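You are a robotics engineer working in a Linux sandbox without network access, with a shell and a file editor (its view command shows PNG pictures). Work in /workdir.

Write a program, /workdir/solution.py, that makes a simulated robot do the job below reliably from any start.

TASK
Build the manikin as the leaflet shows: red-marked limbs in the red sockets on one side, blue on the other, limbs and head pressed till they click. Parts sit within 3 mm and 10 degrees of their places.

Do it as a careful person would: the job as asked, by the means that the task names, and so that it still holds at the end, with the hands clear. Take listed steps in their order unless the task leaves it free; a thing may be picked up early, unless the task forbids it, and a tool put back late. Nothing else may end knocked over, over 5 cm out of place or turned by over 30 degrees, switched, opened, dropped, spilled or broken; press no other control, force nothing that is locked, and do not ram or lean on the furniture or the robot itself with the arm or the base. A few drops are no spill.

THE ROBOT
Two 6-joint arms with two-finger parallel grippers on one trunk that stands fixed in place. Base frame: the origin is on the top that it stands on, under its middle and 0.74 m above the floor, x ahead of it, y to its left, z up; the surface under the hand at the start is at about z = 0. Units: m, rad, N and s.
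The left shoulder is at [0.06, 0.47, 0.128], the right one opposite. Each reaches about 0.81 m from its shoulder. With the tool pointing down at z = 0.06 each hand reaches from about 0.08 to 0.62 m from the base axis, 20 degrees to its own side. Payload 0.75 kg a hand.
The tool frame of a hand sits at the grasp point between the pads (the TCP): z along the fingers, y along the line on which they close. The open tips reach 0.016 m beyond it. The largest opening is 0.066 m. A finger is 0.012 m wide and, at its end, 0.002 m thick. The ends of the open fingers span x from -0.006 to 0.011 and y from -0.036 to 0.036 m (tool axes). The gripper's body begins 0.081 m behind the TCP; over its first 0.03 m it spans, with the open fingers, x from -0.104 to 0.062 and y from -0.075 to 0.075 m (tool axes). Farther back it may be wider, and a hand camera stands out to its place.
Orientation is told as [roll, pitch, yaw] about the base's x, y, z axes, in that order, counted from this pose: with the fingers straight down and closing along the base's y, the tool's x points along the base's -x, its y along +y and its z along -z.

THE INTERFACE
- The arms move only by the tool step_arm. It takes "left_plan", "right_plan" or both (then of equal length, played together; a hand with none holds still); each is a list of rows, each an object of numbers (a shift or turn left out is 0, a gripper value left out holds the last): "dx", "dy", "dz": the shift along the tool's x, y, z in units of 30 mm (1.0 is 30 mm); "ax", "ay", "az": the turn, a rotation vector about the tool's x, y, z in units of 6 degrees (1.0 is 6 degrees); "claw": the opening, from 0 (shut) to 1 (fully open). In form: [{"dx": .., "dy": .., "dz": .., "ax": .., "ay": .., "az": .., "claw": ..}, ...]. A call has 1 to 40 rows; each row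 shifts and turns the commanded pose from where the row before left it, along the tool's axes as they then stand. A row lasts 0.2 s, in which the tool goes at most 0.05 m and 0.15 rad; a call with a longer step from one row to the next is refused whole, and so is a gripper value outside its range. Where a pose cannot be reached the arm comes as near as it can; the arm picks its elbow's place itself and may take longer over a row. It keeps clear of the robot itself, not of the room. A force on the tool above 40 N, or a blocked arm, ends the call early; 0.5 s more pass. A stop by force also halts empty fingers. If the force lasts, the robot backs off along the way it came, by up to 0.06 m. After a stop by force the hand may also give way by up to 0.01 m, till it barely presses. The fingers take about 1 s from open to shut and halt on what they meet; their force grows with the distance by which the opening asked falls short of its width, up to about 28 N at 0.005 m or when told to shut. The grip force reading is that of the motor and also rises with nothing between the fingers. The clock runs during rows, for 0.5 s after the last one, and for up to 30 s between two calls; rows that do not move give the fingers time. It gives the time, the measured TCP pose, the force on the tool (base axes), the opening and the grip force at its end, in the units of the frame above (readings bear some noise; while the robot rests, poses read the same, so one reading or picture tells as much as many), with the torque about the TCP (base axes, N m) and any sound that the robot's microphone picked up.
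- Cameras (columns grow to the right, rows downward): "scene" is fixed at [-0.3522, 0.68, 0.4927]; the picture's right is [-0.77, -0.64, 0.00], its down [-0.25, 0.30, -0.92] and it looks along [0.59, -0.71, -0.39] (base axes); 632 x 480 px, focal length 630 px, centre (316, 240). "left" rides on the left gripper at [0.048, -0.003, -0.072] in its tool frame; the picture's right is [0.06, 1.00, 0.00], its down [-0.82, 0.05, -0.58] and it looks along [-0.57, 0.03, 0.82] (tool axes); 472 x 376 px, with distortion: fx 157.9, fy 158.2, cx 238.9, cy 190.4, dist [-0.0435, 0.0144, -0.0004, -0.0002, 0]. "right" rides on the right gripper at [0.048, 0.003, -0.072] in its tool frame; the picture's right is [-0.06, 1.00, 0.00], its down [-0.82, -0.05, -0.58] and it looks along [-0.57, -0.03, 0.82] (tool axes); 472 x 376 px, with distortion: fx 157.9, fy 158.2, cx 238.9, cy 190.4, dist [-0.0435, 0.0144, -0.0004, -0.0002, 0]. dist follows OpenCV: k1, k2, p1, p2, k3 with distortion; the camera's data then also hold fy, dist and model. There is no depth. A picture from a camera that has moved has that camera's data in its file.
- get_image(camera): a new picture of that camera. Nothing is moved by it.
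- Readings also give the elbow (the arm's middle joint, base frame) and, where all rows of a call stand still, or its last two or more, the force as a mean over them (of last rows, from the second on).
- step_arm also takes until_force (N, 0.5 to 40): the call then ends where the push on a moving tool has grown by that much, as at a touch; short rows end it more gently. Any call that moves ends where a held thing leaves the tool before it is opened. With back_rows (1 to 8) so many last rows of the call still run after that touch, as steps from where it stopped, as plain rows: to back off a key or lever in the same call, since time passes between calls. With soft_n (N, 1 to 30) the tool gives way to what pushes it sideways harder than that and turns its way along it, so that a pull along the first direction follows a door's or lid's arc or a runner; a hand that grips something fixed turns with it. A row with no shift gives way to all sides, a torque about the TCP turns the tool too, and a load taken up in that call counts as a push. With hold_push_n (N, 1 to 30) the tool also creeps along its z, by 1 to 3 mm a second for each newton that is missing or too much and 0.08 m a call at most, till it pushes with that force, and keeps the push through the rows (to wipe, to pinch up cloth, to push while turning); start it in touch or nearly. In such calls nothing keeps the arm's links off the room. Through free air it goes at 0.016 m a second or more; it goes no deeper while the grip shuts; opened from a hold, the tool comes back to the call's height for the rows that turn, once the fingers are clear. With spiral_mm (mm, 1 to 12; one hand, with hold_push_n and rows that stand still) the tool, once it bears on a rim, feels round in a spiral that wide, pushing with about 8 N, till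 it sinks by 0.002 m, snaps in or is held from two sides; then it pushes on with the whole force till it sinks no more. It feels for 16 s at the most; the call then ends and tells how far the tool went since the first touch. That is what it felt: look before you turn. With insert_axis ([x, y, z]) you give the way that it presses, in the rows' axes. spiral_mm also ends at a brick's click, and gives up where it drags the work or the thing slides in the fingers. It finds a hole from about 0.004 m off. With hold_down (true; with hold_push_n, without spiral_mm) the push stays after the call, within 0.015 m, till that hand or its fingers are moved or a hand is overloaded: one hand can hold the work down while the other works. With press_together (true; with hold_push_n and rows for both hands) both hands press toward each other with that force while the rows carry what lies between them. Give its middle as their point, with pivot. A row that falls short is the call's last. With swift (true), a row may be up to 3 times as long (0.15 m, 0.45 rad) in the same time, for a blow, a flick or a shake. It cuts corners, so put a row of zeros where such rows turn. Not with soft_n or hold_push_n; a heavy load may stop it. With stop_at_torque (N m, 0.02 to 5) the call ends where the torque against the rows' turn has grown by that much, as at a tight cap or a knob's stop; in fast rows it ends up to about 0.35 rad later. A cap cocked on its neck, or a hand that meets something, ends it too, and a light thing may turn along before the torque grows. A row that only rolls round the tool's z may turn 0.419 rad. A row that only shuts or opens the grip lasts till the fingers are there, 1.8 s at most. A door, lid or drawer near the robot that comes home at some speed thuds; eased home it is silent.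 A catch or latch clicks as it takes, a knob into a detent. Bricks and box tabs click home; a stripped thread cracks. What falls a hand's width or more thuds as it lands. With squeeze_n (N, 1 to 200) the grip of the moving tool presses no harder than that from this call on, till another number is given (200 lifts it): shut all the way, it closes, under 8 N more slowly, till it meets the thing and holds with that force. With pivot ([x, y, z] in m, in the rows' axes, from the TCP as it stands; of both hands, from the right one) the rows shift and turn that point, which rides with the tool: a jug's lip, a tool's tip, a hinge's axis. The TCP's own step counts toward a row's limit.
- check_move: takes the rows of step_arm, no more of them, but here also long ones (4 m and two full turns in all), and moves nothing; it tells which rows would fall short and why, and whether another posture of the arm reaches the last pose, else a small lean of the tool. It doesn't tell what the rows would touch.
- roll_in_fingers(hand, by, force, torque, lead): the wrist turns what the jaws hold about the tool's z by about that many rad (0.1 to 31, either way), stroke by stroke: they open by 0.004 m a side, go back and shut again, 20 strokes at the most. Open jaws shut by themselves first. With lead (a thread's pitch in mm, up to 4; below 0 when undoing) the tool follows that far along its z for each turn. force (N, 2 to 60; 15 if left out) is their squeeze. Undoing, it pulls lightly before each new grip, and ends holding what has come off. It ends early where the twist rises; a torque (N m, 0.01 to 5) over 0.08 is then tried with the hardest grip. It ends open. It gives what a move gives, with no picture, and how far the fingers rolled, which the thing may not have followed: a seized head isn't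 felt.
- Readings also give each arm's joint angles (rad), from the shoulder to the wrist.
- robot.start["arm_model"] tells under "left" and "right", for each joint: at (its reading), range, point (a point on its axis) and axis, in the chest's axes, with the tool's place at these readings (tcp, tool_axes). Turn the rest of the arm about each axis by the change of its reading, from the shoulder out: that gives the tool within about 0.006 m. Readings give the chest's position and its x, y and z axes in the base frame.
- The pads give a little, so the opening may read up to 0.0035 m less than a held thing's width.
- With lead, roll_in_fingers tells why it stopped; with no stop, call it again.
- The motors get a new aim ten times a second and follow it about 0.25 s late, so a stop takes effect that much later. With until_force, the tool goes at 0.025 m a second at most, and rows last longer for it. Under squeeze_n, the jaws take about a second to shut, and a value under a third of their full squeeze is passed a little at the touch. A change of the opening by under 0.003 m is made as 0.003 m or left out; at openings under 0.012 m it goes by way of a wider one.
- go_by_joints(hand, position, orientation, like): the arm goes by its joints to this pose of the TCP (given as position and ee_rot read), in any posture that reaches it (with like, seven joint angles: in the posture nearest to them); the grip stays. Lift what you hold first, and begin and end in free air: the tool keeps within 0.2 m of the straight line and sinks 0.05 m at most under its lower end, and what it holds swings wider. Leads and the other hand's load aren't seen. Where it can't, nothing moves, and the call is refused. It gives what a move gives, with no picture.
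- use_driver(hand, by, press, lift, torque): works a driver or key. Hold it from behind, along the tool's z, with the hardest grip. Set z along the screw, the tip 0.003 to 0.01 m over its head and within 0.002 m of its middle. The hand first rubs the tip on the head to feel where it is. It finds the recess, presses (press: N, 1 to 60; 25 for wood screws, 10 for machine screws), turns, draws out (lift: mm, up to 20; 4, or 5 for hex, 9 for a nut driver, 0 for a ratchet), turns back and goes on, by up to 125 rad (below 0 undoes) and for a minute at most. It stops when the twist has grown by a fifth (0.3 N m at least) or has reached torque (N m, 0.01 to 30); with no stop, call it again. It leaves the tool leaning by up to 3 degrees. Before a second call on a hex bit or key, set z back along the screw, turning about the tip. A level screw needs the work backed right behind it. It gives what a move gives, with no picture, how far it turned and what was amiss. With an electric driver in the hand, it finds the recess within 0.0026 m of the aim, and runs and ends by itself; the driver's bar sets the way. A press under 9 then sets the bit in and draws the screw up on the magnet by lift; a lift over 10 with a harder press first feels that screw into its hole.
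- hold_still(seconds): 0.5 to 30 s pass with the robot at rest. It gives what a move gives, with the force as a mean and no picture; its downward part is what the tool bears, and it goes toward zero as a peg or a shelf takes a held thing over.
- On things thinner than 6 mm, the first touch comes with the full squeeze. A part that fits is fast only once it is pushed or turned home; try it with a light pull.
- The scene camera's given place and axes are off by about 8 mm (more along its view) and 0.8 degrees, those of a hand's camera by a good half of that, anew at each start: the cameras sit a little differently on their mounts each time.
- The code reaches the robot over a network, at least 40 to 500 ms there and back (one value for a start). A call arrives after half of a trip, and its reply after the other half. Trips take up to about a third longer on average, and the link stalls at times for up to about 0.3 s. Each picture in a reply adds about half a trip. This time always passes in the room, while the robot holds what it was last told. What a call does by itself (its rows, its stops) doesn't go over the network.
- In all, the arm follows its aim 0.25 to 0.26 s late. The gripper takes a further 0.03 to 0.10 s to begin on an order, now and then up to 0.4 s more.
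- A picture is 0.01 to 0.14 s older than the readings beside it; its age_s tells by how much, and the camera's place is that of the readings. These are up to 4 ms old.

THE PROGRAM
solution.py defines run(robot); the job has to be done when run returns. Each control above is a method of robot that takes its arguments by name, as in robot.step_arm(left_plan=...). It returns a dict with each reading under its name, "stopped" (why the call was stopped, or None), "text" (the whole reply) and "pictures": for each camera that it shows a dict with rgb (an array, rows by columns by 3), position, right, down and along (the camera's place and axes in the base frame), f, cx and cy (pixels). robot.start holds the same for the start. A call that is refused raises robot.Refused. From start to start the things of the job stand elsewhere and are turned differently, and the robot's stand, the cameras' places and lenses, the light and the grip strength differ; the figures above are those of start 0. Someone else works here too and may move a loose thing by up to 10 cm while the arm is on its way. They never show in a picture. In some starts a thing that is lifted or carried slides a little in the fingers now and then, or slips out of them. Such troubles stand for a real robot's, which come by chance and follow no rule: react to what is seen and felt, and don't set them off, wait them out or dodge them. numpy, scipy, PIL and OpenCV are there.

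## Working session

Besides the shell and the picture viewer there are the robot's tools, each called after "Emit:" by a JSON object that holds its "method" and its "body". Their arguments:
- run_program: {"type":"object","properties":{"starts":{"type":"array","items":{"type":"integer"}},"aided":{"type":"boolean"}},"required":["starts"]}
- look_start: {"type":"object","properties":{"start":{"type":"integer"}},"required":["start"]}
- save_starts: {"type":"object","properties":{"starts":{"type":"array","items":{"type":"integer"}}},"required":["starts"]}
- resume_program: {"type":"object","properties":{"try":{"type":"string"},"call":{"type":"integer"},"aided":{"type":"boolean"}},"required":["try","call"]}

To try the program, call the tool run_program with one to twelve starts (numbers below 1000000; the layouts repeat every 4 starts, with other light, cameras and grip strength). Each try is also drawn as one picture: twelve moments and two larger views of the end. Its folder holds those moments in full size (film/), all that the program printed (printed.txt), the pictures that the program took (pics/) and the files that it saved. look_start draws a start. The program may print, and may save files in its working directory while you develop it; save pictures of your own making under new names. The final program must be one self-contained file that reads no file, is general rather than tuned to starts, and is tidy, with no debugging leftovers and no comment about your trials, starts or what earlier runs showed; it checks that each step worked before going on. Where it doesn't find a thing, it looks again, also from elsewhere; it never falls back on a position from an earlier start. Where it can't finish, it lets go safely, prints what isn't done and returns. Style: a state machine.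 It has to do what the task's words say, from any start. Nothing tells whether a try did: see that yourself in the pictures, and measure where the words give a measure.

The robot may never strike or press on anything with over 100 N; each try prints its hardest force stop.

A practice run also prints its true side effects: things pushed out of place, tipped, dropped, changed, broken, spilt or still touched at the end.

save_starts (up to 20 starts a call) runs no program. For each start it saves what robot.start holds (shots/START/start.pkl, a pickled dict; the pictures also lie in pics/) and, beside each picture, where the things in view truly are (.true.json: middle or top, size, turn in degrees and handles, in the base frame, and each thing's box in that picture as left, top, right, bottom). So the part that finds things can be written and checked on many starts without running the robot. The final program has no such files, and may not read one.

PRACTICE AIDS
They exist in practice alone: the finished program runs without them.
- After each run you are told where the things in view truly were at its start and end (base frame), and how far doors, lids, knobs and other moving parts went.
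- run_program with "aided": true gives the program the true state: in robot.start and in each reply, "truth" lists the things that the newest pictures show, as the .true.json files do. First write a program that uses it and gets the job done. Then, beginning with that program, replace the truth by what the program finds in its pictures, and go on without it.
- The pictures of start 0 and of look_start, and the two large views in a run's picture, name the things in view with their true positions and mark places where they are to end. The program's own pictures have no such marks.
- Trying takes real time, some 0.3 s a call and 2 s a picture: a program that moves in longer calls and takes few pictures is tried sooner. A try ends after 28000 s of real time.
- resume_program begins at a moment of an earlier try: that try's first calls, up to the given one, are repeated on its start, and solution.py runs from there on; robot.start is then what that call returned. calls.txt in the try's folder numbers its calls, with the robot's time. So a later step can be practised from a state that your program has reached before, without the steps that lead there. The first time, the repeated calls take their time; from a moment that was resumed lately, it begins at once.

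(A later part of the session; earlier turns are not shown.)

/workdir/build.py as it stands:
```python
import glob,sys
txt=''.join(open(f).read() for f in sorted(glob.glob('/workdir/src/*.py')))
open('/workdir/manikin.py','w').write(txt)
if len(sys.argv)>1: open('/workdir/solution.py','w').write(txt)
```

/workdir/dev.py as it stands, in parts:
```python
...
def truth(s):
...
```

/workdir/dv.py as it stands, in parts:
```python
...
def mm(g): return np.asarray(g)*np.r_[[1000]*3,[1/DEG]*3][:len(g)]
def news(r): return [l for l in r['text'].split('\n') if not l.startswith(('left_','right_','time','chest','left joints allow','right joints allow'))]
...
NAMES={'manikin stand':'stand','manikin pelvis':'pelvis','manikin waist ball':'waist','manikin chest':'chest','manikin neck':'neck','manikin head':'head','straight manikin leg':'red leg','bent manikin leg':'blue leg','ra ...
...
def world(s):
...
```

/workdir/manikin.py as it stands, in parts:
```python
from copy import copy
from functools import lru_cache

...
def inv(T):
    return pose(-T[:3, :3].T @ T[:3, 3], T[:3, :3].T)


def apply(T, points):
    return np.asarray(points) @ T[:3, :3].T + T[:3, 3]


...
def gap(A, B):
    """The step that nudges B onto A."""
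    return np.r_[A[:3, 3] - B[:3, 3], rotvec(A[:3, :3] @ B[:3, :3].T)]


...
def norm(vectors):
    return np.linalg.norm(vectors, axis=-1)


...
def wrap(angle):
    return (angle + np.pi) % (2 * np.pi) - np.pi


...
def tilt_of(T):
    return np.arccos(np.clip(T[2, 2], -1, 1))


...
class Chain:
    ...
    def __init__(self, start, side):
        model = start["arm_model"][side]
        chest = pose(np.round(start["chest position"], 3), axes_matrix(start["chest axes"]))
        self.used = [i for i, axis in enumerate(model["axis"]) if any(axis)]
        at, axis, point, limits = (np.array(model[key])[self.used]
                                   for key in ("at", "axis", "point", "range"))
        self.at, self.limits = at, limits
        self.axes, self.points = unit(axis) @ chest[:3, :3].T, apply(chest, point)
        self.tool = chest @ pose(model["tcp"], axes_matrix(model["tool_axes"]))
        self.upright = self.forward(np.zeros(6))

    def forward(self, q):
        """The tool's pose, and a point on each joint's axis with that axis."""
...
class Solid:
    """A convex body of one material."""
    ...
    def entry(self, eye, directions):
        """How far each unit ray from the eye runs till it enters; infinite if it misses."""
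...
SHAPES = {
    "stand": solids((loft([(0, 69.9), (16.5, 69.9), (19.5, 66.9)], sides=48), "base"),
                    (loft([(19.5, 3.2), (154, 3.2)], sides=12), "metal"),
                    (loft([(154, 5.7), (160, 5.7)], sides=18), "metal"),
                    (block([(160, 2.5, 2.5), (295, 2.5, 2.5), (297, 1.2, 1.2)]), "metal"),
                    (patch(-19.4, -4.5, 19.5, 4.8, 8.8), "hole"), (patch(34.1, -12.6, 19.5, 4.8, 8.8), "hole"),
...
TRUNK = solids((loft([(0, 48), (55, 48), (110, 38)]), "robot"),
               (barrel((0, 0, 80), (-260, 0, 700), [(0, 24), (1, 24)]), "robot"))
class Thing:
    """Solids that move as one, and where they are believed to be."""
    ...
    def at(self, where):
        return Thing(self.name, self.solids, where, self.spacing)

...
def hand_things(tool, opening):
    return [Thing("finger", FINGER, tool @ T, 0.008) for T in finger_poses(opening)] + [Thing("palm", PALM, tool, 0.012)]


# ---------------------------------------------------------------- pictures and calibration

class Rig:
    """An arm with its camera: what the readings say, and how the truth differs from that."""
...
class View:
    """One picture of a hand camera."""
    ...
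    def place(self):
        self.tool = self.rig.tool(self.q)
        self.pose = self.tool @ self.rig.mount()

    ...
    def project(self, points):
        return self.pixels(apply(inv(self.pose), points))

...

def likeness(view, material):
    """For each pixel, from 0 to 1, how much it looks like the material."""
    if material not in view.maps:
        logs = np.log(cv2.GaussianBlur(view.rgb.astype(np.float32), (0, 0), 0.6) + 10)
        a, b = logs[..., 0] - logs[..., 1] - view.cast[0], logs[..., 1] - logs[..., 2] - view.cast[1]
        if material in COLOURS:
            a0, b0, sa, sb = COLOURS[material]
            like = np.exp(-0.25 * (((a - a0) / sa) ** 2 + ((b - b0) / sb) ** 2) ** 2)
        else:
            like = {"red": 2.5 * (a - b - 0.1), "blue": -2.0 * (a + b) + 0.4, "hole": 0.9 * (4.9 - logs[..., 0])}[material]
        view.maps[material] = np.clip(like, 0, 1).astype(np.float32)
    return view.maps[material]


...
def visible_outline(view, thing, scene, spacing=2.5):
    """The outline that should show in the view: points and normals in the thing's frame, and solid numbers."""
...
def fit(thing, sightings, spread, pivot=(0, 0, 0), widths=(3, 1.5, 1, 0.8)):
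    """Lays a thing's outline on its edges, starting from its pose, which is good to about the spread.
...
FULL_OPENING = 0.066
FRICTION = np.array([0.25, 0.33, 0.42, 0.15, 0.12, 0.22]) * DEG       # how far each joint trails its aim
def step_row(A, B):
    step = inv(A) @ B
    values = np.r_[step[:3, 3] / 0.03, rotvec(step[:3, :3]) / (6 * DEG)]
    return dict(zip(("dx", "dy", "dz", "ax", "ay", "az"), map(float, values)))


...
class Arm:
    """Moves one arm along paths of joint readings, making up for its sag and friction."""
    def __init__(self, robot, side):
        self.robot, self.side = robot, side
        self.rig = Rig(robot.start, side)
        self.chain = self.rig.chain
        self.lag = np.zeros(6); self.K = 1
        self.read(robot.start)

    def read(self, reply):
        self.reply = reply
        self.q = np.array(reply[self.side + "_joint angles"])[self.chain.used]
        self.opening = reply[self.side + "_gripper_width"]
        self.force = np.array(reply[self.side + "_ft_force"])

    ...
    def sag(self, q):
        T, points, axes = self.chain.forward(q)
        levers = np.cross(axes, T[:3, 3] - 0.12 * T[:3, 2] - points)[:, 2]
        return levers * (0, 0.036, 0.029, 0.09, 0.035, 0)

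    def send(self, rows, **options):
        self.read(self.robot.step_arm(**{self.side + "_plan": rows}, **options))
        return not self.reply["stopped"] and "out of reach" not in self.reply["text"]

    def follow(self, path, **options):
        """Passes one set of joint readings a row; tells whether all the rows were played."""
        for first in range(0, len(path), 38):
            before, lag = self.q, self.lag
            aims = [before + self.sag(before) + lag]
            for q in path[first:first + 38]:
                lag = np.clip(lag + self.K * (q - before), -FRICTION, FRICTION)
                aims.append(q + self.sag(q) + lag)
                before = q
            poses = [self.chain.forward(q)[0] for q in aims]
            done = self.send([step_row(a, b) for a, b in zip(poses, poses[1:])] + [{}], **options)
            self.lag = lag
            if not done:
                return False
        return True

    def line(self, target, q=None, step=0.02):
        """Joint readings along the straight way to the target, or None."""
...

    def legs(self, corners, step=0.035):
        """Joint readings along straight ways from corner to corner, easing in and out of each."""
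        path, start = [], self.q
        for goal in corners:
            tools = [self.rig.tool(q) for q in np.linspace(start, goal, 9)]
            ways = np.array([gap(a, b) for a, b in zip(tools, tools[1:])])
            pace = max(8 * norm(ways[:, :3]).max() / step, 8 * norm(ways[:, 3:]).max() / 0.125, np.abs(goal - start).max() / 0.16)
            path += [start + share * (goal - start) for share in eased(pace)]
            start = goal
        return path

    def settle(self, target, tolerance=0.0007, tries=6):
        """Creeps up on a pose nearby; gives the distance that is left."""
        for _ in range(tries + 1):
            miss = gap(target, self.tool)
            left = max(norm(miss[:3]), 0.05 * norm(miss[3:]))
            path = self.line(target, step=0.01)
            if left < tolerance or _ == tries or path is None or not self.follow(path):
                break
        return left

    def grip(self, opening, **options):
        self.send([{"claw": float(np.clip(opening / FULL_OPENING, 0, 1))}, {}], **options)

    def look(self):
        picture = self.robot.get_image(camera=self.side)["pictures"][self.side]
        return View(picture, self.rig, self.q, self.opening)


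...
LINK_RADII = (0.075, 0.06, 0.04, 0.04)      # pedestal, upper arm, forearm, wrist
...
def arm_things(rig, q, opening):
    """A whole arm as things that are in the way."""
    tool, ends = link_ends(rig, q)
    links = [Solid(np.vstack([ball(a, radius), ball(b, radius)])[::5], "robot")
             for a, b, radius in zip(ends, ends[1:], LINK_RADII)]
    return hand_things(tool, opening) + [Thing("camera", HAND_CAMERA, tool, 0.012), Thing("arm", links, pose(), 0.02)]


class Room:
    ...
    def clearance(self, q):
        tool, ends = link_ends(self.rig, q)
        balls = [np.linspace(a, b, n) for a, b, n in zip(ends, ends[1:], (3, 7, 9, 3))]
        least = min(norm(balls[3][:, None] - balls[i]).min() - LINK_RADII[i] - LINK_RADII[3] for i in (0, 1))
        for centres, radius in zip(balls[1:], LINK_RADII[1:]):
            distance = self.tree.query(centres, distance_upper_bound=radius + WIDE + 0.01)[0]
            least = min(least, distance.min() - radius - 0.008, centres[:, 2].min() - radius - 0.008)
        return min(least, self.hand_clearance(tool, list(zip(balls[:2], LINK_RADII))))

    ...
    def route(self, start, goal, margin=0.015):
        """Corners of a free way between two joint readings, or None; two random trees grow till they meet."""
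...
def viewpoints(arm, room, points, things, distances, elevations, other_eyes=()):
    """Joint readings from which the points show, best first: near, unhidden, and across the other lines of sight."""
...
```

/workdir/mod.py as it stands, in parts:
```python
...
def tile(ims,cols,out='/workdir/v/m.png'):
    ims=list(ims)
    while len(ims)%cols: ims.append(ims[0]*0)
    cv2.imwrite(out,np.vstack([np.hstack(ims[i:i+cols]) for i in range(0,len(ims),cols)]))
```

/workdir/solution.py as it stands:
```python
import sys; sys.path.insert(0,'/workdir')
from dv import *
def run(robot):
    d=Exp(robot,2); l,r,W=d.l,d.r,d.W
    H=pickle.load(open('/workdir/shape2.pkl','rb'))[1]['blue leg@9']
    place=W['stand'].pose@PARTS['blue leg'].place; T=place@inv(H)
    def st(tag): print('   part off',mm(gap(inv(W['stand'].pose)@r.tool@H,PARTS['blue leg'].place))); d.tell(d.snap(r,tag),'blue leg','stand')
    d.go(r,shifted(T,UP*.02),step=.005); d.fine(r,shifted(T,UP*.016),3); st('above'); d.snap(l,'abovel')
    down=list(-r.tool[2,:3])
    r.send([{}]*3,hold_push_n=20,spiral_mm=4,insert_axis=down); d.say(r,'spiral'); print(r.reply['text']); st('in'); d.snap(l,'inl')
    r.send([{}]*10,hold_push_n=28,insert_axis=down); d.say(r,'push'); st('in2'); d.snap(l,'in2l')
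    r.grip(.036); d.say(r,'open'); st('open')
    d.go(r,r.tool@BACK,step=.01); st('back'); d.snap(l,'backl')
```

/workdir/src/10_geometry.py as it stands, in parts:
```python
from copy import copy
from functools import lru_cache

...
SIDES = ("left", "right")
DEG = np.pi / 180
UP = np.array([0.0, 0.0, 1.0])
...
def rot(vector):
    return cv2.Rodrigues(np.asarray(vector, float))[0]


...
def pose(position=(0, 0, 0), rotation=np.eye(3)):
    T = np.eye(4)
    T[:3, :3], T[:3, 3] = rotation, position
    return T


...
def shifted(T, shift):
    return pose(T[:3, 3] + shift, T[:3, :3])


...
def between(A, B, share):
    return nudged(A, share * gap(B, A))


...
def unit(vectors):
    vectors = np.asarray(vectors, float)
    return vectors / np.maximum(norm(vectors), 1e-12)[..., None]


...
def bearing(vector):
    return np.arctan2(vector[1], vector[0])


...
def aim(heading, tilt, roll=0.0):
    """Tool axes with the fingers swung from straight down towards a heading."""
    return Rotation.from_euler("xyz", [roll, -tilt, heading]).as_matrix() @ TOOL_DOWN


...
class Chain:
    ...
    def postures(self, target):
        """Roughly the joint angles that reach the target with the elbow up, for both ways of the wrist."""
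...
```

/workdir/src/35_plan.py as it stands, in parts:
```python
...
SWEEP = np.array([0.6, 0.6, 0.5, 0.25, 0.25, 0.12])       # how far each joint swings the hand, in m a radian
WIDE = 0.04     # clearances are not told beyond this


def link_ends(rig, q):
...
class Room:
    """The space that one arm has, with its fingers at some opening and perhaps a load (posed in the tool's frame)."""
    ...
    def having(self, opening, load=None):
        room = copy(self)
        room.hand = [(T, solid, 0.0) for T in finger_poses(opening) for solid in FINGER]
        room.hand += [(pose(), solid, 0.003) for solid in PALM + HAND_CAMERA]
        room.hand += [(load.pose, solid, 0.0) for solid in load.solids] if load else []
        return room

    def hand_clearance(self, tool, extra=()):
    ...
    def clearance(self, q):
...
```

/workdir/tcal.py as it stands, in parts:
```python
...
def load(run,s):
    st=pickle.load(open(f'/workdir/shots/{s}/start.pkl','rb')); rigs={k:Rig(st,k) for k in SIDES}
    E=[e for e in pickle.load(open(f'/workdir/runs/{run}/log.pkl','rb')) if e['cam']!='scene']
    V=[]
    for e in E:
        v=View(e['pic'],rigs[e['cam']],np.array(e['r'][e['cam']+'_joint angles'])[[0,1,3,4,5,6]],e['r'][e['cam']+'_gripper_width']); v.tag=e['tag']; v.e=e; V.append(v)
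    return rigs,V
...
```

```bash
cd /workdir && cat > src/40_grasp.py <<'E'


# ---------------------------------------------------------------- choosing a grasp

class Part:
    """How a part is taken and where it goes, in millimetres and degrees."""

    def __init__(self, host, place, rise, holds, headings, tilts, clicks=False, round_=False):
        self.host, self.place = host, pose(np.array(place) / 1000)      # the place is in the host's frame
        self.rise = rise / 1000         # how far above its place it is just free
        self.holds = holds              # a point between the pads, the part's axis and width there, how far up the pads
        self.headings, self.tilts, self.clicks = np.array(headings) * DEG, np.array(tilts) * DEG, clicks
        self.turns = [pose(rotation=rot(UP * a * DEG)) for a in (range(0, 360, 15) if round_ else [0])]

    def grasps(self):
        for point, axis, width, depth in self.holds:
            lean = rot(np.cross(UP, unit(axis)))
            for heading in self.headings:
                for tilt in self.tilts:
                    R = lean @ aim(heading, tilt)
                    yield Grasp(pose(np.array(point) / 1000 - R @ (0.004, 0, depth / 1000), R), width / 1000)


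AROUND = range(0, 360, 10)
PARTS = {       # in the order of the leaflet
    "red leg": Part("stand", (-19.4, -4.5, 19.5), 12, [((0.4, 2.9, 72), UP, 18, 10)], AROUND, (52, 60, 68, 76), clicks=True),
    "blue leg": Part("stand", (34.1, -12.6, 19.5), 12, [((-4.3, -6.4, 74.5), (-15, 7, 113), 18, 9)], AROUND, (45, 52, 60, 68),
                     clicks=True),
    "pelvis": Part("stand", (0, 0, 160), 137, [((0, 0, 15), UP, 39, 7)], (0, 180), range(42, 62, 3)),
    "waist": Part("stand", (0, 0, 192), 105, [((0, 0, 11), UP, 34, 9)], [0], (35, 42, 50), round_=True),
    "chest": Part("stand", (0, 0, 210), 87, [((0, 0, 38), UP, 42, 6)], (0, 180), range(15, 65, 5)),
    "neck": Part("stand", (0, 0, 268), 29, [((0, 0, 10), UP, 20, 10)], [0], (20, 28, 36), round_=True),
    "head": Part("stand", (0, 0, 283), 14, [((0, 0, 23), UP, 33, 7)], [0], (20, 30, 40, 50), clicks=True, round_=True),
    "red arm": Part("chest", (-33.1, 0, 43), 14.5, [((-2, -0.8, 11), UP, 19, 9)], range(-20, 21, 5), range(70, 101, 5),
                    clicks=True),
    "blue arm": Part("chest", (33.1, 0, 43), 14.5, [((8.5, -1.7, 11), UP, 19, 9)], range(160, 201, 5), range(20, 71, 10),
                     clicks=True),
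}
PLAY = 0.018        # how much wider than a part the fingers come at it
SLACK = 0.005       # how much wider than a part the fingers leave it
BACK = pose((0, 0, -0.045))
Grasp = namedtuple("Grasp", "tool width")       # the tool's pose in the part's frame, and the width between the pads
Way = namedtuple("Way", "clearance postures")


def clear_way(stops, enough=0.0):
    """The least clearance over (room, tool pose) stops in the better posture, and the joint readings of the stops."""
    best = Way(-1.0, None)
    options = [stops[0][0].rig.postures(tool) for _, tool in stops]
    for q in sorted(options[0], key=lambda q: abs(q[3])) if all(options) else []:
        way = [q]
        for choices in options[1:]:
            way.append(min(choices, key=lambda q: np.abs(q - way[-1]).max()))
        if np.abs(np.array(way)[:, 4]).min() < 0.25 or np.abs(np.diff(way, axis=0)).max(initial=0) > 0.8:
            continue
        least = AMPLE
        for (room, _), q in zip(stops, way):
            least = min(least, room.clearance(q)) if least > enough else least
        if least > max(enough, best.clearance + 0.001):
            best = Way(least, way)
    return best


def picking(room, tool, width):
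    """Stops of taking a part, in a room without that part."""
    around, holding = room.having(width + PLAY), room.having(width)
    return [(around, tool @ BACK), (around, between(tool, tool @ BACK, 0.5)), (around, tool), (holding, shifted(tool, UP * 0.035))]


def placing(room, tool, width, rise):
    """Stops of lowering a part to its place and leaving it, in a room without that part."""
    around, holding = room.having(width + SLACK), room.having(width)
    return ([(holding, shifted(tool, UP * height)) for height in np.linspace(rise + 0.015, 0.005, int(rise / 0.03) + 2)]
            + [(around, between(tool, tool @ BACK, share)) for share in (0, 0.5, 1)])


def best_way(options, enough=0.0):
    """Of several (label, stops), the label and the way of the clearest; near ties go to the wrist that is turned less."""
    ways = [(label, clear_way(stops, enough)) for label, stops in options]
    return max(ways, key=lambda entry: merit_of(entry[1]))


def merit_of(way):
    if way.postures is None:
        return -1.0
    return way.clearance - 0.0002 * abs(way.postures[0][3]) - 0.002 * max(0.0, 0.7 - abs(way.postures[0][4]))
E
python3 - <<'E'
s=open('/workdir/src/10_geometry.py').read()
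s=s.replace("from copy import copy\n","from collections import namedtuple\nfrom copy import copy\n"); open('/workdir/src/10_geometry.py','w').write(s)
s=open('/workdir/src/35_plan.py').read()
s=s.replace("WIDE = 0.04     # clearances are not told beyond this\n","WIDE = 0.04     # clearances are not told beyond this\nAMPLE = 0.01    # room enough for fingers that are placed with care\n"); open('/workdir/src/35_plan.py','w').write(s)
E
python3 build.py; cat > gp.py <<'E'
from dv import *
def built(W,name):
    W=dict(W)
    for n,p in PARTS.items():
        if n==name: break
        W[n]=W[n].at(W[p.host].pose@p.place)
    return W
def options(W,rig,name):
    part=PARTS[name]; room=Room(rig,[t for n,t in W.items() if n!=name]); place=W[part.host].pose@part.place; out=[]
    own=Room(rig,[W[name].at(pose(UP))])
    for g in part.grasps():
        sc=own.having(g.width+SLACK).hand_clearance(pose(UP)@g.tool)
        _,a=best_way([(0,picking(room,W[name].pose@t@g.tool,g.width)) for t in part.turns])
        if a.clearance<0: continue
        _,b=best_way([(0,placing(room,place@t@g.tool,g.width,part.rise)) for t in part.turns])
        G=g.tool
        if b.clearance>0: out.append((min(merit_of(a),merit_of(b),2*sc+.005),'h%d,t%d:%.0f/%.0f/%.0f'%(round(bearing(-G[:3,0]+G[:3,2])/DEG),round(np.arccos(min(1,-G[2,2]))/DEG),a[0]*1e3,b[0]*1e3,sc*1e3)))
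    return sorted(out,reverse=True)
if __name__=='__main__':
  for name in sys.argv[1:] or PARTS:
    for s in range(4):
        st=pickle.load(open(f'shots/{s}/start.pkl','rb')); W=built(world(s),name)
        for side in SIDES:
            o=options(W,Rig(st,side),name)
            if o: print(name,s,side,len(o),*[x[1] for x in o[:5]])
E
export OMP_NUM_THREADS=1; time python3 gp.py
```

```text
red leg 0 left 18 h50,t52:3/3/3 h-50,t60:4/2/3 h-50,t52:6/2/3 h50,t76:1/3/3 h50,t68:1/3/3
red leg 1 left 25 h50,t52:3/3/3 h-50,t60:4/2/3 h-50,t76:6/2/3 h-50,t52:6/2/3 h-50,t68:4/1/3
red leg 2 left 11 h-50,t52:6/2/3 h60,t60:10/1/3 h60,t52:10/1/3 h70,t60:10/1/3 h70,t52:10/1/3
red leg 3 left 19 h50,t52:3/3/3 h-50,t60:4/2/3 h-50,t52:5/2/3 h50,t60:1/3/3 h50,t68:1/3/3
red leg 3 right 4 h170,t68:5/4/3 h80,t76:10/0/3 h80,t68:10/0/3 h80,t60:10/0/3
blue leg 0 left 13 h92,t57:10/10/3 h82,t58:10/10/2 h72,t60:10/10/2 h64,t69:10/10/2 h101,t48:10/8/3
blue leg 0 right 26 h131,t61:10/10/2 h122,t61:10/10/2 h121,t53:10/10/2 h140,t52:10/10/2 h120,t45:10/9/3
blue leg 1 left 9 h111,t54:10/10/3 h102,t55:10/10/3 h112,t62:10/10/3 h103,t63:10/10/3 h110,t46:10/9/3
blue leg 1 right 24 h102,t55:10/10/3 h103,t63:10/10/3 h111,t54:10/10/3 h112,t62:10/10/3 h121,t53:10/10/2
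blue leg 2 left 10 h82,t58:10/10/2 h72,t60:10/10/2 h73,t68:10/10/2 h64,t69:10/10/2 h62,t61:10/8/1
blue leg 2 right 33 h102,t55:10/10/3 h111,t54:10/10/3 h112,t62:10/10/3 h131,t61:10/10/2 h122,t61:10/10/2
blue leg 3 left 13 h102,t55:10/10/3 h92,t57:10/10/3 h103,t63:10/10/3 h93,t65:10/10/3 h83,t66:10/10/2
blue leg 3 right 36 h92,t57:10/10/3 h102,t55:10/10/3 h111,t54:10/10/3 h93,t65:10/10/3 h103,t63:10/10/3
pelvis 0 right 5 h180,t54:5/10/3 h180,t51:5/10/3 h180,t57:4/10/3 h180,t48:5/6/2 h180,t45:4/1/2
pelvis 1 left 2 h0,t54:5/10/3 h0,t57:4/10/3
pelvis 1 right 5 h180,t54:5/10/3 h180,t51:5/10/3 h180,t57:4/10/3 h180,t48:5/6/2 h180,t45:4/2/2
pelvis 2 left 5 h0,t48:5/6/2 h0,t51:3/10/3 h0,t54:2/10/3 h0,t45:4/1/2 h0,t57:1/10/3
pelvis 2 right 3 h180,t54:5/10/3 h180,t51:5/10/3 h180,t57:4/10/3
pelvis 3 left 1 h0,t57:4/10/3
pelvis 3 right 2 h180,t48:2/6/2 h180,t45:4/1/2
waist 0 left 3 h0,t50:2/4/3 h0,t35:2/4/3 h0,t42:2/4/3
waist 1 left 3 h0,t50:2/4/3 h0,t35:2/4/3 h0,t42:2/4/3
waist 1 right 3 h0,t35:2/3/3 h0,t50:2/4/3 h0,t42:2/4/3
waist 2 left 3 h0,t50:2/4/3 h0,t35:2/4/3 h0,t42:2/4/3
waist 2 right 2 h0,t35:1/4/3 h0,t42:0/4/3
waist 3 left 3 h0,t35:2/4/3 h0,t42:2/4/3 h0,t50:2/4/3
waist 3 right 3 h0,t35:2/4/3 h0,t50:2/4/3 h0,t42:2/4/3
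chest 0 left 5 h0,t15:10/10/4 h0,t20:10/10/4 h0,t25:10/10/4 h0,t30:10/10/4 h0,t35:10/10/4
chest 0 right 4 h180,t45:10/10/4 h180,t50:10/10/4 h180,t55:9/10/4 h180,t60:5/10/3
chest 1 left 9 h0,t20:10/10/4 h0,t25:10/10/4 h0,t30:10/10/4 h0,t35:10/10/4 h0,t40:10/10/4
chest 1 right 3 h180,t50:10/10/4 h180,t55:8/10/4 h180,t60:7/10/3
chest 2 left 1 h0,t30:10/10/4
chest 3 left 2 h0,t30:7/10/4 h0,t25:3/10/4
chest 3 right 2 h180,t55:10/10/4 h180,t60:10/10/3
neck 0 left 3 h0,t20:2/4/3 h0,t28:2/3/3 h0,t36:2/3/3
neck 0 right 1 h0,t36:2/3/3
neck 1 left 3 h0,t20:2/3/3 h0,t28:2/3/3 h0,t36:2/3/3
neck 1 right 1 h0,t36:2/3/3
neck 2 left 2 h0,t28:2/3/3 h0,t36:2/3/3
neck 2 right 3 h0,t20:2/3/3 h0,t28:2/4/3 h0,t36:2/3/3
neck 3 left 3 h0,t20:2/3/3 h0,t28:2/3/3 h0,t36:2/3/3
neck 3 right 2 h0,t28:2/3/3 h0,t36:2/3/3
head 0 left 3 h0,t30:10/10/4 h0,t40:10/10/4 h0,t50:10/10/4
head 0 right 2 h0,t40:10/10/4 h0,t50:10/10/4
head 1 left 4 h0,t20:10/10/4 h0,t30:10/10/4 h0,t40:10/10/4 h0,t50:10/10/4
head 1 right 2 h0,t40:10/10/4 h0,t50:10/10/4
head 2 left 2 h0,t40:10/10/4 h0,t50:10/10/4
head 2 right 4 h0,t20:10/10/4 h0,t30:10/10/4 h0,t40:10/10/4 h0,t50:10/10/4
head 3 right 3 h0,t40:10/10/4 h0,t50:10/10/4 h0,t30:10/10/4
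red arm 0 left 44 h0,t80:6/4/4 h-5,t80:6/4/4 h-10,t80:6/4/2 h5,t80:5/4/4 h5,t85:5/4/4
red arm 1 left 37 h-10,t80:5/4/2 h-5,t80:6/4/4 h-10,t85:5/3/3 h-5,t85:6/3/4 h0,t80:6/4/4
red arm 2 left 59 h-10,t80:5/4/2 h5,t80:5/4/4 h0,t80:6/4/4 h-5,t80:6/4/4 h5,t85:5/3/4
red arm 3 left 12 h-15,t90:5/3/-1 h-15,t85:5/3/-1 h-15,t95:1/3/-1 h-15,t80:5/4/-2 h-15,t70:5/3/-2
blue arm 0 right 48 h180,t20:5/4/4 h175,t20:6/4/4 h180,t30:5/4/4 h-175,t20:5/4/3 h170,t20:6/4/4
blue arm 1 right 32 h180,t30:5/4/4 h175,t30:6/4/4 h170,t30:6/4/4 h180,t40:5/4/4 h175,t40:5/4/4
blue arm 2 right 37 h180,t20:5/4/4 h175,t20:6/4/4 h180,t30:5/4/4 h-175,t20:5/4/3 h170,t20:6/4/4
blue arm 3 right 43 h180,t20:5/4/4 h175,t20:6/4/4 h180,t30:5/4/4 h-175,t20:5/4/3 h170,t20:6/4/4
real	0m34.576s
user	0m34.481s
sys	0m0.059s
```

```bash
cd /workdir && python3 - <<'E'
s=open('src/30_arm.py').read()
s=s.replace("""        self.lag = np.zeros(6); self.K = 1
""","""        self.lag = np.zeros(6)      # how far the joints' aim leads them, beyond their sag
        self.load = None            # the thing in the fingers, posed in the tool's frame
        self.clicks = 0
""")
s=s.replace("""        return not self.reply["stopped"] and "out of reach" not in self.reply["text"]
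""","""        text = self.reply["text"]
        if "now the measured one" in text:
            self.lag = -self.sag(self.q)
        self.clicks += any(line.startswith("heard") and ("snap" in line or "click" in line) for line in text.splitlines())
        return not self.reply["stopped"] and "out of reach" not in text
""")
s=s.replace("""            before, lag = self.q, self.lag
            aims = [before + self.sag(before) + lag]
            for q in path[first:first + 38]:
                lag = np.clip(lag + self.K * (q - before), -FRICTION, FRICTION)
                aims.append(q + self.sag(q) + lag)
                before = q
            poses = [self.chain.forward(q)[0] for q in aims]
            done = self.send([step_row(a, b) for a, b in zip(poses, poses[1:])] + [{}], **options)
            self.lag = lag
            if not done:
                return False
""","""            before = self.q
            aims = [before + self.sag(before) + self.lag]
            for q in path[first:first + 38]:
                self.lag = np.clip(self.lag + q - before, -FRICTION, FRICTION)
                aims.append(q + self.sag(q) + self.lag)
                before = q
            poses = [self.chain.forward(q)[0] for q in aims]
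            if not self.send([step_row(a, b) for a, b in zip(poses, poses[1:])] + [{}], **options):
                return False
""")
s=s.replace("""    def legs(self""","""    def move(self, target, step=0.01, **options):
        path = self.line(target, step=step)
        return path is not None and self.follow(path, **options)

    def legs(self""")
s=s.replace("""        for _ in range(tries + 1):
            miss = gap(target, self.tool)
            left = max(norm(miss[:3]), 0.05 * norm(miss[3:]))
            path = self.line(target, step=0.01)
            if left < tolerance or _ == tries or path is None or not self.follow(path):
                break
        return left
""","""        for turn in range(tries + 1):
            miss = gap(target, self.tool)
            left = max(norm(miss[:3] * (1, 1, 0.6)), 0.05 * norm(miss[3:]))
            if left < tolerance * (1 + 0.1 * turn) or turn == tries or not self.move(target):
                return left

    def push_down(self, force, spiral):
        \"\"\"Goes down till it bears, feels round in a spiral for a hole, and pushes on till it sinks no more.\"\"\"
        self.send([{}] * 3, hold_push_n=force, spiral_mm=spiral, insert_axis=[float(x) for x in -self.tool[2, :3]])
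""")
open('src/30_arm.py','w').write(s)
s=open('src/35_plan.py').read()
s=s.replace("""        for centres, radius in zip(balls[1:], LINK_RADII[1:]):""","""        least = min(least, norm((ends[3] - ends[1])[:2]) - 0.08)     # over its own shoulder the wrist is hard to steer
        for centres, radius in zip(balls[1:], LINK_RADII[1:]):""")
open('src/35_plan.py','w').write(s)
E
cat > src/50_shop.py <<'E'


# ---------------------------------------------------------------- what is known, and the moves that rely on it

class Trouble(Exception):
    """A step that did not work."""


def spread_of(shift, height, lean, turn):
    """A pose's uncertainty, from millimetres sideways and up, and degrees of lean and turn."""
    return np.r_[np.array([shift, shift, height]) / 1000, np.array([lean, lean, turn]) * DEG]


class Shop:
    """The two arms and the things around them."""

    def __init__(self, robot):
        self.arms = [Arm(robot, side) for side in SIDES]
        self.things = {"trunk": Thing("trunk", TRUNK, pose(), 0.012)}       # all that is not in a hand
        self.built = []

    def other(self, arm):
        return self.arms[1 - self.arms.index(arm)]

    def scene(self, *left_out):
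        loads = [arm.load.at(arm.tool @ arm.load.pose) for arm in self.arms if arm.load]
        return [thing for thing in list(self.things.values()) + loads if thing.name not in left_out]

    def obstacles(self, arm, *left_out):
        other = self.other(arm)
        return self.scene(arm.load and arm.load.name, *left_out) + arm_things(other.rig, other.q, other.opening)

    def room(self, arm):
        return Room(arm.rig, self.obstacles(arm)).having(arm.opening, arm.load)

    def figure(self):
        """The stand with all that is built on it, as one thing."""
        stand = self.things["stand"]
        parts = [Solid(apply(inv(stand.pose) @ self.things[name].pose, solid.vertices), solid.material)
                 for name in self.built for solid in SHAPES[name]]
        return Thing("stand", stand.solids + parts, stand.pose)

    def put(self, name, where):
        """Notes a thing's pose; what it bears goes with it."""
        change = where @ inv(self.things[name].pose)
        for moved in [name] + (self.built if name == "stand" else []):
            self.things[moved].pose = change @ self.things[moved].pose

    def place_of(self, name):
        return self.things[PARTS[name].host].pose @ PARTS[name].place

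    def travel(self, arm, q):
        """Takes the arm to these joint readings on a free way; tells whether it got there."""
        for _ in range(3):
            corners = self.room(arm).route(arm.q, q)
            if corners is None:
                return False
            if arm.follow(arm.legs(corners)) and np.abs(arm.q - q).max() < 0.1:
                return True
        return False

    def park(self, arm):
        side = 1 if arm.side == "left" else -1
        q = arm.rig.postures(pose((0.32, 0.47 * side, 0.35), aim(-10 * side * DEG, 35 * DEG)))[0]
        if np.abs(arm.q - q).max() > 0.15 and not self.travel(arm, q):
            raise Trouble(f"the {arm.side} arm finds no way aside")

    def bring(self, arm, q):
        """Travels with the other arm out of the way."""
        self.park(self.other(arm))
        if not self.travel(arm, q):
            raise Trouble(f"the {arm.side} arm finds no free way")

    def look(self, arm):
        view, other = arm.look(), self.other(arm)
        view.robot = hand_things(view.tool, view.opening)[:2] + arm_things(other.rig, other.q, other.opening)
        return view

    def spy(self, arm, target, count, elevations=(10, 22, 35), through=()):
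        """Up to so many close views of a point, from directions that cross."""
        if arm.opening < FULL_OPENING - 0.005:
            arm.grip(FULL_OPENING)
        points, views = target + 0.004 * np.vstack([np.eye(3), -np.eye(3)]), []
        for _ in range(count):
            options = viewpoints(arm, self.room(arm), points, self.obstacles(arm, *through), (0.115, 0.14, 0.18), elevations,
                                 [view.pose[:3, 3] for view in views])
            if any(self.travel(arm, q) for q in islice(options, 4)):
                arm.send([{}])
                views.append(self.look(arm))
        return views

    def refit(self, name, views, spread):
        """Corrects a thing's pose from the views; gives how well it fits, and keeps the old pose if that is poor."""
        thing = self.figure() if name == "stand" else self.things[name]
        scene = self.scene(name, *(self.built if name == "stand" else []))
        where, score, count = fit(thing, [(view, pose(), scene) for view in views], spread)
        if score > FITS:
            self.put(name, where)
        return score

    def refit_load(self, arm, views, spread):
        """The same for what the arm holds, from views taken while it stood as it does now."""
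        scene, pivot = self.scene(arm.load.name), inv(arm.load.pose)[:3, 3]
        sightings = [(view, view.tool if view.rig is arm.rig else arm.tool, scene) for view in views]
        where, score, count = fit(arm.load, sightings, spread, pivot)
        if score > FITS:
            arm.load.pose = where
        return score
E
cat > src/70_job.py <<'E'


# ---------------------------------------------------------------- the job, as a state machine

class Job(Shop):
    """Each state does one step, checks it, and gives the next state."""

    def choose(self):
        left = [name for name in PARTS if name not in self.built]
        if not left:
            return self.finish
        self.name, self.part = left[0], PARTS[left[0]]
        best = (-1.0,)
        for arm in self.arms:
            room = Room(arm.rig, self.scene(self.name))
            for grasp in self.part.grasps():
                turn, way = best_way([(turn, picking(room, self.things[self.name].pose @ turn @ grasp.tool, grasp.width))
                                      for turn in self.part.turns])
                if merit_of(way) > best[0]:
                    merit = min(merit_of(way), merit_of(self.way_to_place(room, grasp)[1]))
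                    if merit > best[0]:
                        best = merit, arm, Grasp(turn @ grasp.tool, grasp.width), way
        if len(best) == 1:
            raise Trouble(f"no grasp for the {self.name}")
        _, self.arm, self.grasp, self.way = best
        return self.reach

    def way_to_place(self, room, grasp):
        place = self.place_of(self.name)
        return best_way([(turn, placing(room, place @ turn @ grasp.tool, grasp.width, self.part.rise)) for turn in self.part.turns])

    def reach(self):
        arm, thing = self.arm, self.things[self.name]
        arm.grip(self.grasp.width + PLAY)
        self.bring(arm, self.way.postures[0])
        views = []
        for stop in (BACK, pose()):
            arm.move(thing.pose @ self.grasp.tool @ stop, 0.012)
            views.append(self.look(arm))
            if self.refit(self.name, views, spread_of(2, 1, 0.7, 2)) < FITS:
                raise Trouble(f"the {self.name} is not where it was")
        arm.settle(thing.pose @ self.grasp.tool, 0.001, 4)
        return self.take

    def take(self):
        arm = self.arm
        tool = arm.tool
        arm.grip(0)
        if abs(arm.opening + 0.002 - self.grasp.width) > 0.005:
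            raise Trouble(f"the fingers missed the {self.name}")
        arm.load = self.things.pop(self.name)
        arm.load.pose = inv(tool) @ arm.load.pose
        arm.move(shifted(arm.tool, UP * 0.035), 0.005)
        if self.refit_load(arm, [self.look(arm)], spread_of(2, 2, 3, 3)) < FITS:
            raise Trouble(f"the {self.name} does not show in the hand")
        return self.carry

    def carry(self):
        arm = self.arm
        grasp = Grasp(inv(arm.load.pose), self.grasp.width)
        self.turn, way = self.way_to_place(Room(arm.rig, self.scene(self.name)), grasp)
        if way.postures is None:
            raise Trouble(f"no way to the place of the {self.name}")
        self.bring(arm, way.postures[0])
        return self.align

    def over(self, height):
        """The tool's pose that holds the part so far above its place."""
        return shifted(self.place_of(self.name) @ self.turn @ inv(self.arm.load.pose), UP * height)

    def align(self):
        arm, part = self.arm, self.part
        arm.move(self.over(part.rise + 0.01))
        joint = self.place_of(self.name)[:3, 3] + UP * (0.005 + (part.rise if part.place[0, 3] == 0 else 0))
        views = self.spy(self.other(arm), joint, 2, through=(self.name, part.host))
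        own = self.look(arm)
        if self.refit_load(arm, views + [own], spread_of(2, 2, 3, 3)) < FITS:
            raise Trouble(f"the {self.name} does not show in the hand")
        if self.refit("stand", views + [own], spread_of(2, 1, 0.1, 1)) < FITS:
            raise Trouble("the stand is not where it was")
        if part.host != "stand":
            self.refit(part.host, views + [own], spread_of(0.5, 0.5, 1, 3))
        return self.insert

    def insert(self):
        arm, part = self.arm, self.part
        arm.settle(self.over(part.rise + 0.006), 0.0015, 3)
        arm.settle(self.over(part.rise + 0.002), 0.0007, 6)
        self.clicks = arm.clicks
        if part.clicks:
            arm.push_down(20, 3)
        else:
            for height in np.linspace(part.rise - 0.012, 0.001, int(part.rise / 0.03) + 2):
                arm.move(self.over(height), 0.005)
        return self.release

    def release(self):
        arm = self.arm
        arm.move(arm.tool)
        arm.grip(self.grasp.width + SLACK)
        self.things[self.name], arm.load = arm.load.at(self.place_of(self.name) @ self.turn), None
        arm.move(arm.tool @ BACK)
        return self.check

    def check(self):
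        views = [self.look(arm) for arm in self.arms]
        self.refit("stand", views, spread_of(2, 0.5, 0.1, 1))
        self.refit(self.name, views, spread_of(1, 2, 1, 2))
        self.built.append(self.name)
        return self.choose

    def finish(self):
        for arm in self.arms:
            self.park(arm)
E
sed -i 's/^from functools import lru_cache/from functools import lru_cache\nfrom itertools import islice/' src/10_geometry.py
sed -i 's/^def likeness(view, material):/FITS = 0.15     # the share of an outline that lies on edges if the thing is there\n\n\ndef likeness(view, material):/' src/25_fit.py
python3 build.py
cat > dj.py <<'E'
# dev wrapper round Job: logs, truth, checkpoints
from dv import *
import manikin as M
class Log:
    """robot proxy that counts calls and logs"""
    def __init__(s,robot,start=None,n=0):
        s._r=robot; s.start=start or robot.start; s.n=n; s.Refused=robot.Refused; s.truth={}
    def __getattr__(s,k):
        f=getattr(s._r,k)
        def g(**kw):
            s.n+=1; r=f(**kw)
            for t in r.get('truth') or []: s.truth[NAMES.get(t['name'],t['name'])]=t
            if k!='get_image':
                x=news(r); o={a:b for a,b in kw.items() if not a.endswith('_plan') and a!='insert_axis'}
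                sd='left' if 'left_plan' in kw else 'right'
                if x or o: print('      #%d t%.0f'%(s.n,r['time']),sd[0],o or '','F',r[sd+'_ft_force'],'w',r[sd+'_gripper_width'],*[y.replace('; the commanded pose is now the measured one','*') for y in x])
            return r
        return g
def f1(x): return np.array2string(np.asarray(x),precision=1,suppress_small=True,separator=' ').replace('  ',' ').replace('[ ','[')
class DJob(Job):
    def __init__(s,robot,start,resume=None):
        sys.stdout=open('out.txt','w',buffering=1); s.start=start; s.log=[]; s.state=''
        if resume:
            ck=pickle.load(open(f'/workdir/runs/{resume[0]}/ck/{resume[1]}.pkl','rb')); s.R=Log(robot,ck['start'],ck['n'])
        else: s.R=Log(robot)
        super().__init__(s.R)
        if resume:
            for a,d in zip(s.arms,ck['arms']): a.rig.errors=d['errors']; a.read(d['reply']); a.lag=d['lag']; a.clicks=d['clicks']; a.load=d['load'] and Thing(d['load'][0],SHAPES[d['load'][0]],d['load'][1])
            s.things={n:Thing(n,SHAPES[n],T) if n in SHAPES else o for n,(T,o) in ck['things'].items()}; s.__dict__.update(ck['misc'])
            if ck['arm'] is not None: s.arm=s.arms[ck['arm']]
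            if 'name' in ck['misc']: s.part=PARTS[s.name]
            s.first=ck['state']
    def save(s,state):
        os.makedirs('ck',exist_ok=True); st={k:v for k,v in s.R.start.items()}
        pickle.dump(dict(start=st,n=s.R.n,state=state,arm=s.arms.index(s.arm) if hasattr(s,'arm') else None,
          arms=[dict(errors=a.rig.errors,reply={k:v for k,v in a.reply.items() if k not in('pictures','arm_model')},lag=a.lag,clicks=a.clicks,load=a.load and (a.load.name,a.load.pose)) for a in s.arms],
          things={n:(t.pose,None if n in SHAPES else t) for n,t in s.things.items()},
          misc={k:v for k,v in s.__dict__.items() if k in('built','name','grasp','way','turn','clicks','tries','clicked')}),open(f'ck/{s.R.n}.pkl','wb'))
    def look(s,arm):
        v=super().look(arm); o=s.other(arm); v.tag='%d'%s.R.n
        s.log.append(dict(tag=v.tag,state=s.state,name=getattr(s,'name',''),side=arm.side,rgb=v.rgb,q=v.q,opening=v.opening,focal=v.focal,centre=v.centre,dist=v.dist,other=(o.q,o.opening),truth=dict(s.R.truth),scene={t.name:t.pose for t in s.scene()}))
        return v
    def noted(s,views):
        for e in s.log[-8:]:
            if e['tag'] in [v.tag for v in views]: e['scene']={t.name:t.pose for t in s.scene()}
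    def tru(s,name,T):
        t=s.R.truth.get(name)
        if not t or name not in SHAPES: return ''
        P=np.vstack([x.vertices for x in SHAPES[name]]); c=apply(T,(P.min(0)+P.max(0))/2)
        return 'vs truth %s yaw %.0f tilt %.1f/%d'%(f1(1000*(c-t['centre'])),wrap(bearing(T[:3,0])-t['yaw']*DEG)/DEG,tilt_of(T)/DEG,t['tilt'])
    def refit(s,name,views,spread,*a,**k):
        T=s.things[name].pose; r=super().refit(name,views,spread,*a,**k); s.noted(views)
        print('   fit',name,[v.tag for v in views],'%.2f'%r,f1(mm(gap(s.things[name].pose,T))),s.tru(name,s.things[name].pose)); return r
    def refit_load(s,arm,views,spread,*a,**k):
        T=arm.tool@arm.load.pose; r=super().refit_load(arm,views,spread,*a,**k); s.noted(views)
        print('   load',arm.load.name,[v.tag for v in views],'%.2f'%r,f1(mm(gap(arm.tool@arm.load.pose,T))),s.tru(arm.load.name,arm.tool@arm.load.pose)); return r
    def known(s):
        cal=pickle.load(open(f'/workdir/cal{s.start}.pkl','rb'))
        for a in s.arms: a.rig.errors=cal[a.side][0]
        s.things=world(s.start); l,r=s.arms
        r.move(shifted(r.tool,UP*.03),.03); l.move(shifted(l.tool,UP*.1),.03); return s.choose
    def dump(s): pickle.dump(dict(log=s.log,start=s.R.start,errors=[a.rig.errors for a in s.arms]),open('log.pkl','wb'))
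    def play(s,state=None,until=None):
        state=getattr(s,state or s.first); t0=time.time()
        try:
          while state:
            s.state=state.__name__; s.save(s.state); a=getattr(s,'arm',None); x=''
            if a and a.load and s.state in('insert','release'): x='off '+f1(mm(gap(inv(s.place_of(s.name)@s.turn)@a.tool@a.load.pose,pose())))
            if s.state=='reach': G=s.grasp.tool; x='%s h%.0f t%.0f c%.0f q%s'%(a.side,bearing(-G[:3,0]+G[:3,2])/DEG,np.arccos(min(1,-G[2,2]))/DEG,s.way.clearance*1e3,f1(s.way.postures[0]))
            print('#%d'%s.R.n,s.state,getattr(s,'name',''),'t%.0f real%.0f'%(max(a.reply['time'] for a in s.arms),time.time()-t0),'w%.1f'%(a.opening*1e3) if a else '',x)
            if until and until(s): break
            state=state()
        except Trouble as e: print('TROUBLE',e)
        finally: s.dump()
_settle=Arm.settle
def settle(a,T,*x,**k):
    n=a.robot.n; r=_settle(a,T,*x,**k); print('    settle',a.robot.n-n,f1(mm(gap(a.tool,T)))); return r
Arm.settle=settle
_move=Arm.move
def move(a,T,*x,**k):
    r=_move(a,T,*x,**k); e=mm(gap(a.tool,T))
    if sys._getframe(1).f_code.co_name!='settle': print('    move #%d'%a.robot.n,a.side[0],f1(e),'F',f1(a.force),'w%.1f'%(a.opening*1e3),'' if r else 'FAILED')
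    return r
Arm.move=move
def load(run):
    """views of a run, with .things"""
    D=pickle.load(open(f'/workdir/runs/{run}/log.pkl','rb')); rigs={k:Rig(D['start'],k) for k in SIDES}
    for k,e in zip(SIDES,D['errors']): rigs[k].errors=e
    V={}
    for e in D['log']:
        rig=rigs[e['side']]; T=rig.chain.forward(e['q'])[0]@rig.told_mount
        v=View(dict(rgb=e['rgb'],f=e['focal'][0],fy=e['focal'][1],cx=e['centre'][0]+.5,cy=e['centre'][1]+.5,dist=e['dist'],position=T[:3,3],right=T[:3,0],down=T[:3,1],along=T[:3,2]),rig,e['q'],e['opening'])
        v.tag=e['tag']; v.e=e; v.robot=hand_things(v.tool,v.opening)[:2]+arm_things(rigs['left' if e['side']=='right' else 'right'],*e['other'])
        v.things={n:Thing(n,SHAPES[n],T) for n,T in e['scene'].items() if n in SHAPES}; V[int(v.tag)]=v
    return V
def show(run,tags=None,cols=4,k=1,lines=True,pick=None):
    from mod import tile
    V=load(run); ims=[]
    for t,v in V.items():
        if (tags and t not in tags) or (pick and not pick(v.e)): continue
        im=cv2.resize(v.rgb[...,::-1],None,fx=k,fy=k,interpolation=cv2.INTER_CUBIC); th=list(v.things.values())
        for x in th if lines else []:
            p,_,_=visible_outline(v,x,th,4/k)
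            for a in v.project(apply(x.pose,p)): cv2.circle(im,tuple(int(round(b)) for b in (a+.5)*k-.5),0 if k<2 else 1,(255,0,255),-1)
        im=np.ascontiguousarray(im[::-1,::-1]); cv2.putText(im,'%d %s %s %s'%(t,v.e['side'][0],v.e['state'],v.e['name']),(2,14),0,.5,(0,255,255),1); ims.append(im)
    tile(ims,cols)
E
cat > solution.py <<'E'
import sys; sys.path.insert(0,'/workdir')
from dj import *
def run(robot): DJob(robot,2).play('known')
E
```

```text
(no output)
```

Emit:
{"method": "run_program", "body": {"starts": [2], "aided": true}}

```text
start 2: the program ran to its end; ended at 308 s after 150 calls; force stops 0; side effects: none; picture: runs/012_start2/film.png
truly, at the start (base frame, m): manikin stand middle [0.24, -0.018, 0.149], turned -97.0 degrees; manikin pelvis middle [0.111, -0.026, 0.016], turned -107.0 degrees; manikin waist ball middle [0.105, 0.062, 0.009], turned -103.0 degrees; manikin chest middle [0.016, 0.186, 0.029], turned -102.0 degrees; manikin neck middle [0.025, -0.164, 0.008], turned -94.0 degrees; straight manikin leg middle [0.206, 0.203, 0.084], turned -107.0 degrees; bent manikin leg middle [0.232, -0.179, 0.084], turned -103.0 degrees; raised manikin arm middle [0.242, 0.313, 0.15], turned -107.0 degrees; hanging manikin arm middle [0.197, -0.297, 0.07], turned -103.0 degrees; manikin head middle [0.032, -0.23, 0.02], turned -91.0 degrees; limb holder middle [0.222, 0.245, 0.053], turned -107.0 degrees; limb holder middle [0.218, -0.235, 0.053], turned -103.0 degrees; leaflet middle [0.443, 0.067, 0.133], turned -92.0 degrees
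truly, at the end (base frame, m): manikin stand middle [0.24, -0.017, 0.149], turned -96.0 degrees; manikin pelvis middle [0.24, -0.017, 0.177], turned -96.0 degrees; manikin waist ball middle [0.24, -0.017, 0.202], turned -33.0 degrees; manikin chest middle [0.016, 0.186, 0.029], turned -102.0 degrees; manikin neck middle [0.025, -0.164, 0.008], turned -94.0 degrees; straight manikin leg middle [0.236, 0.002, 0.086], turned -95.0 degrees; bent manikin leg middle [0.227, -0.041, 0.084], turned -97.0 degrees; raised manikin arm middle [0.242, 0.314, 0.15], turned -108.0 degrees; hanging manikin arm middle [0.198, -0.293, 0.07], turned -104.0 degrees; manikin head middle [0.032, -0.23, 0.02], turned -91.0 degrees; leaflet middle [0.443, 0.067, 0.133], turned -92.0 degrees; limb holder middle [0.22, 0.246, 0.053], turned -108.0 degrees; limb holder middle [0.22, -0.232, 0.053], turned -104.0 degrees
```

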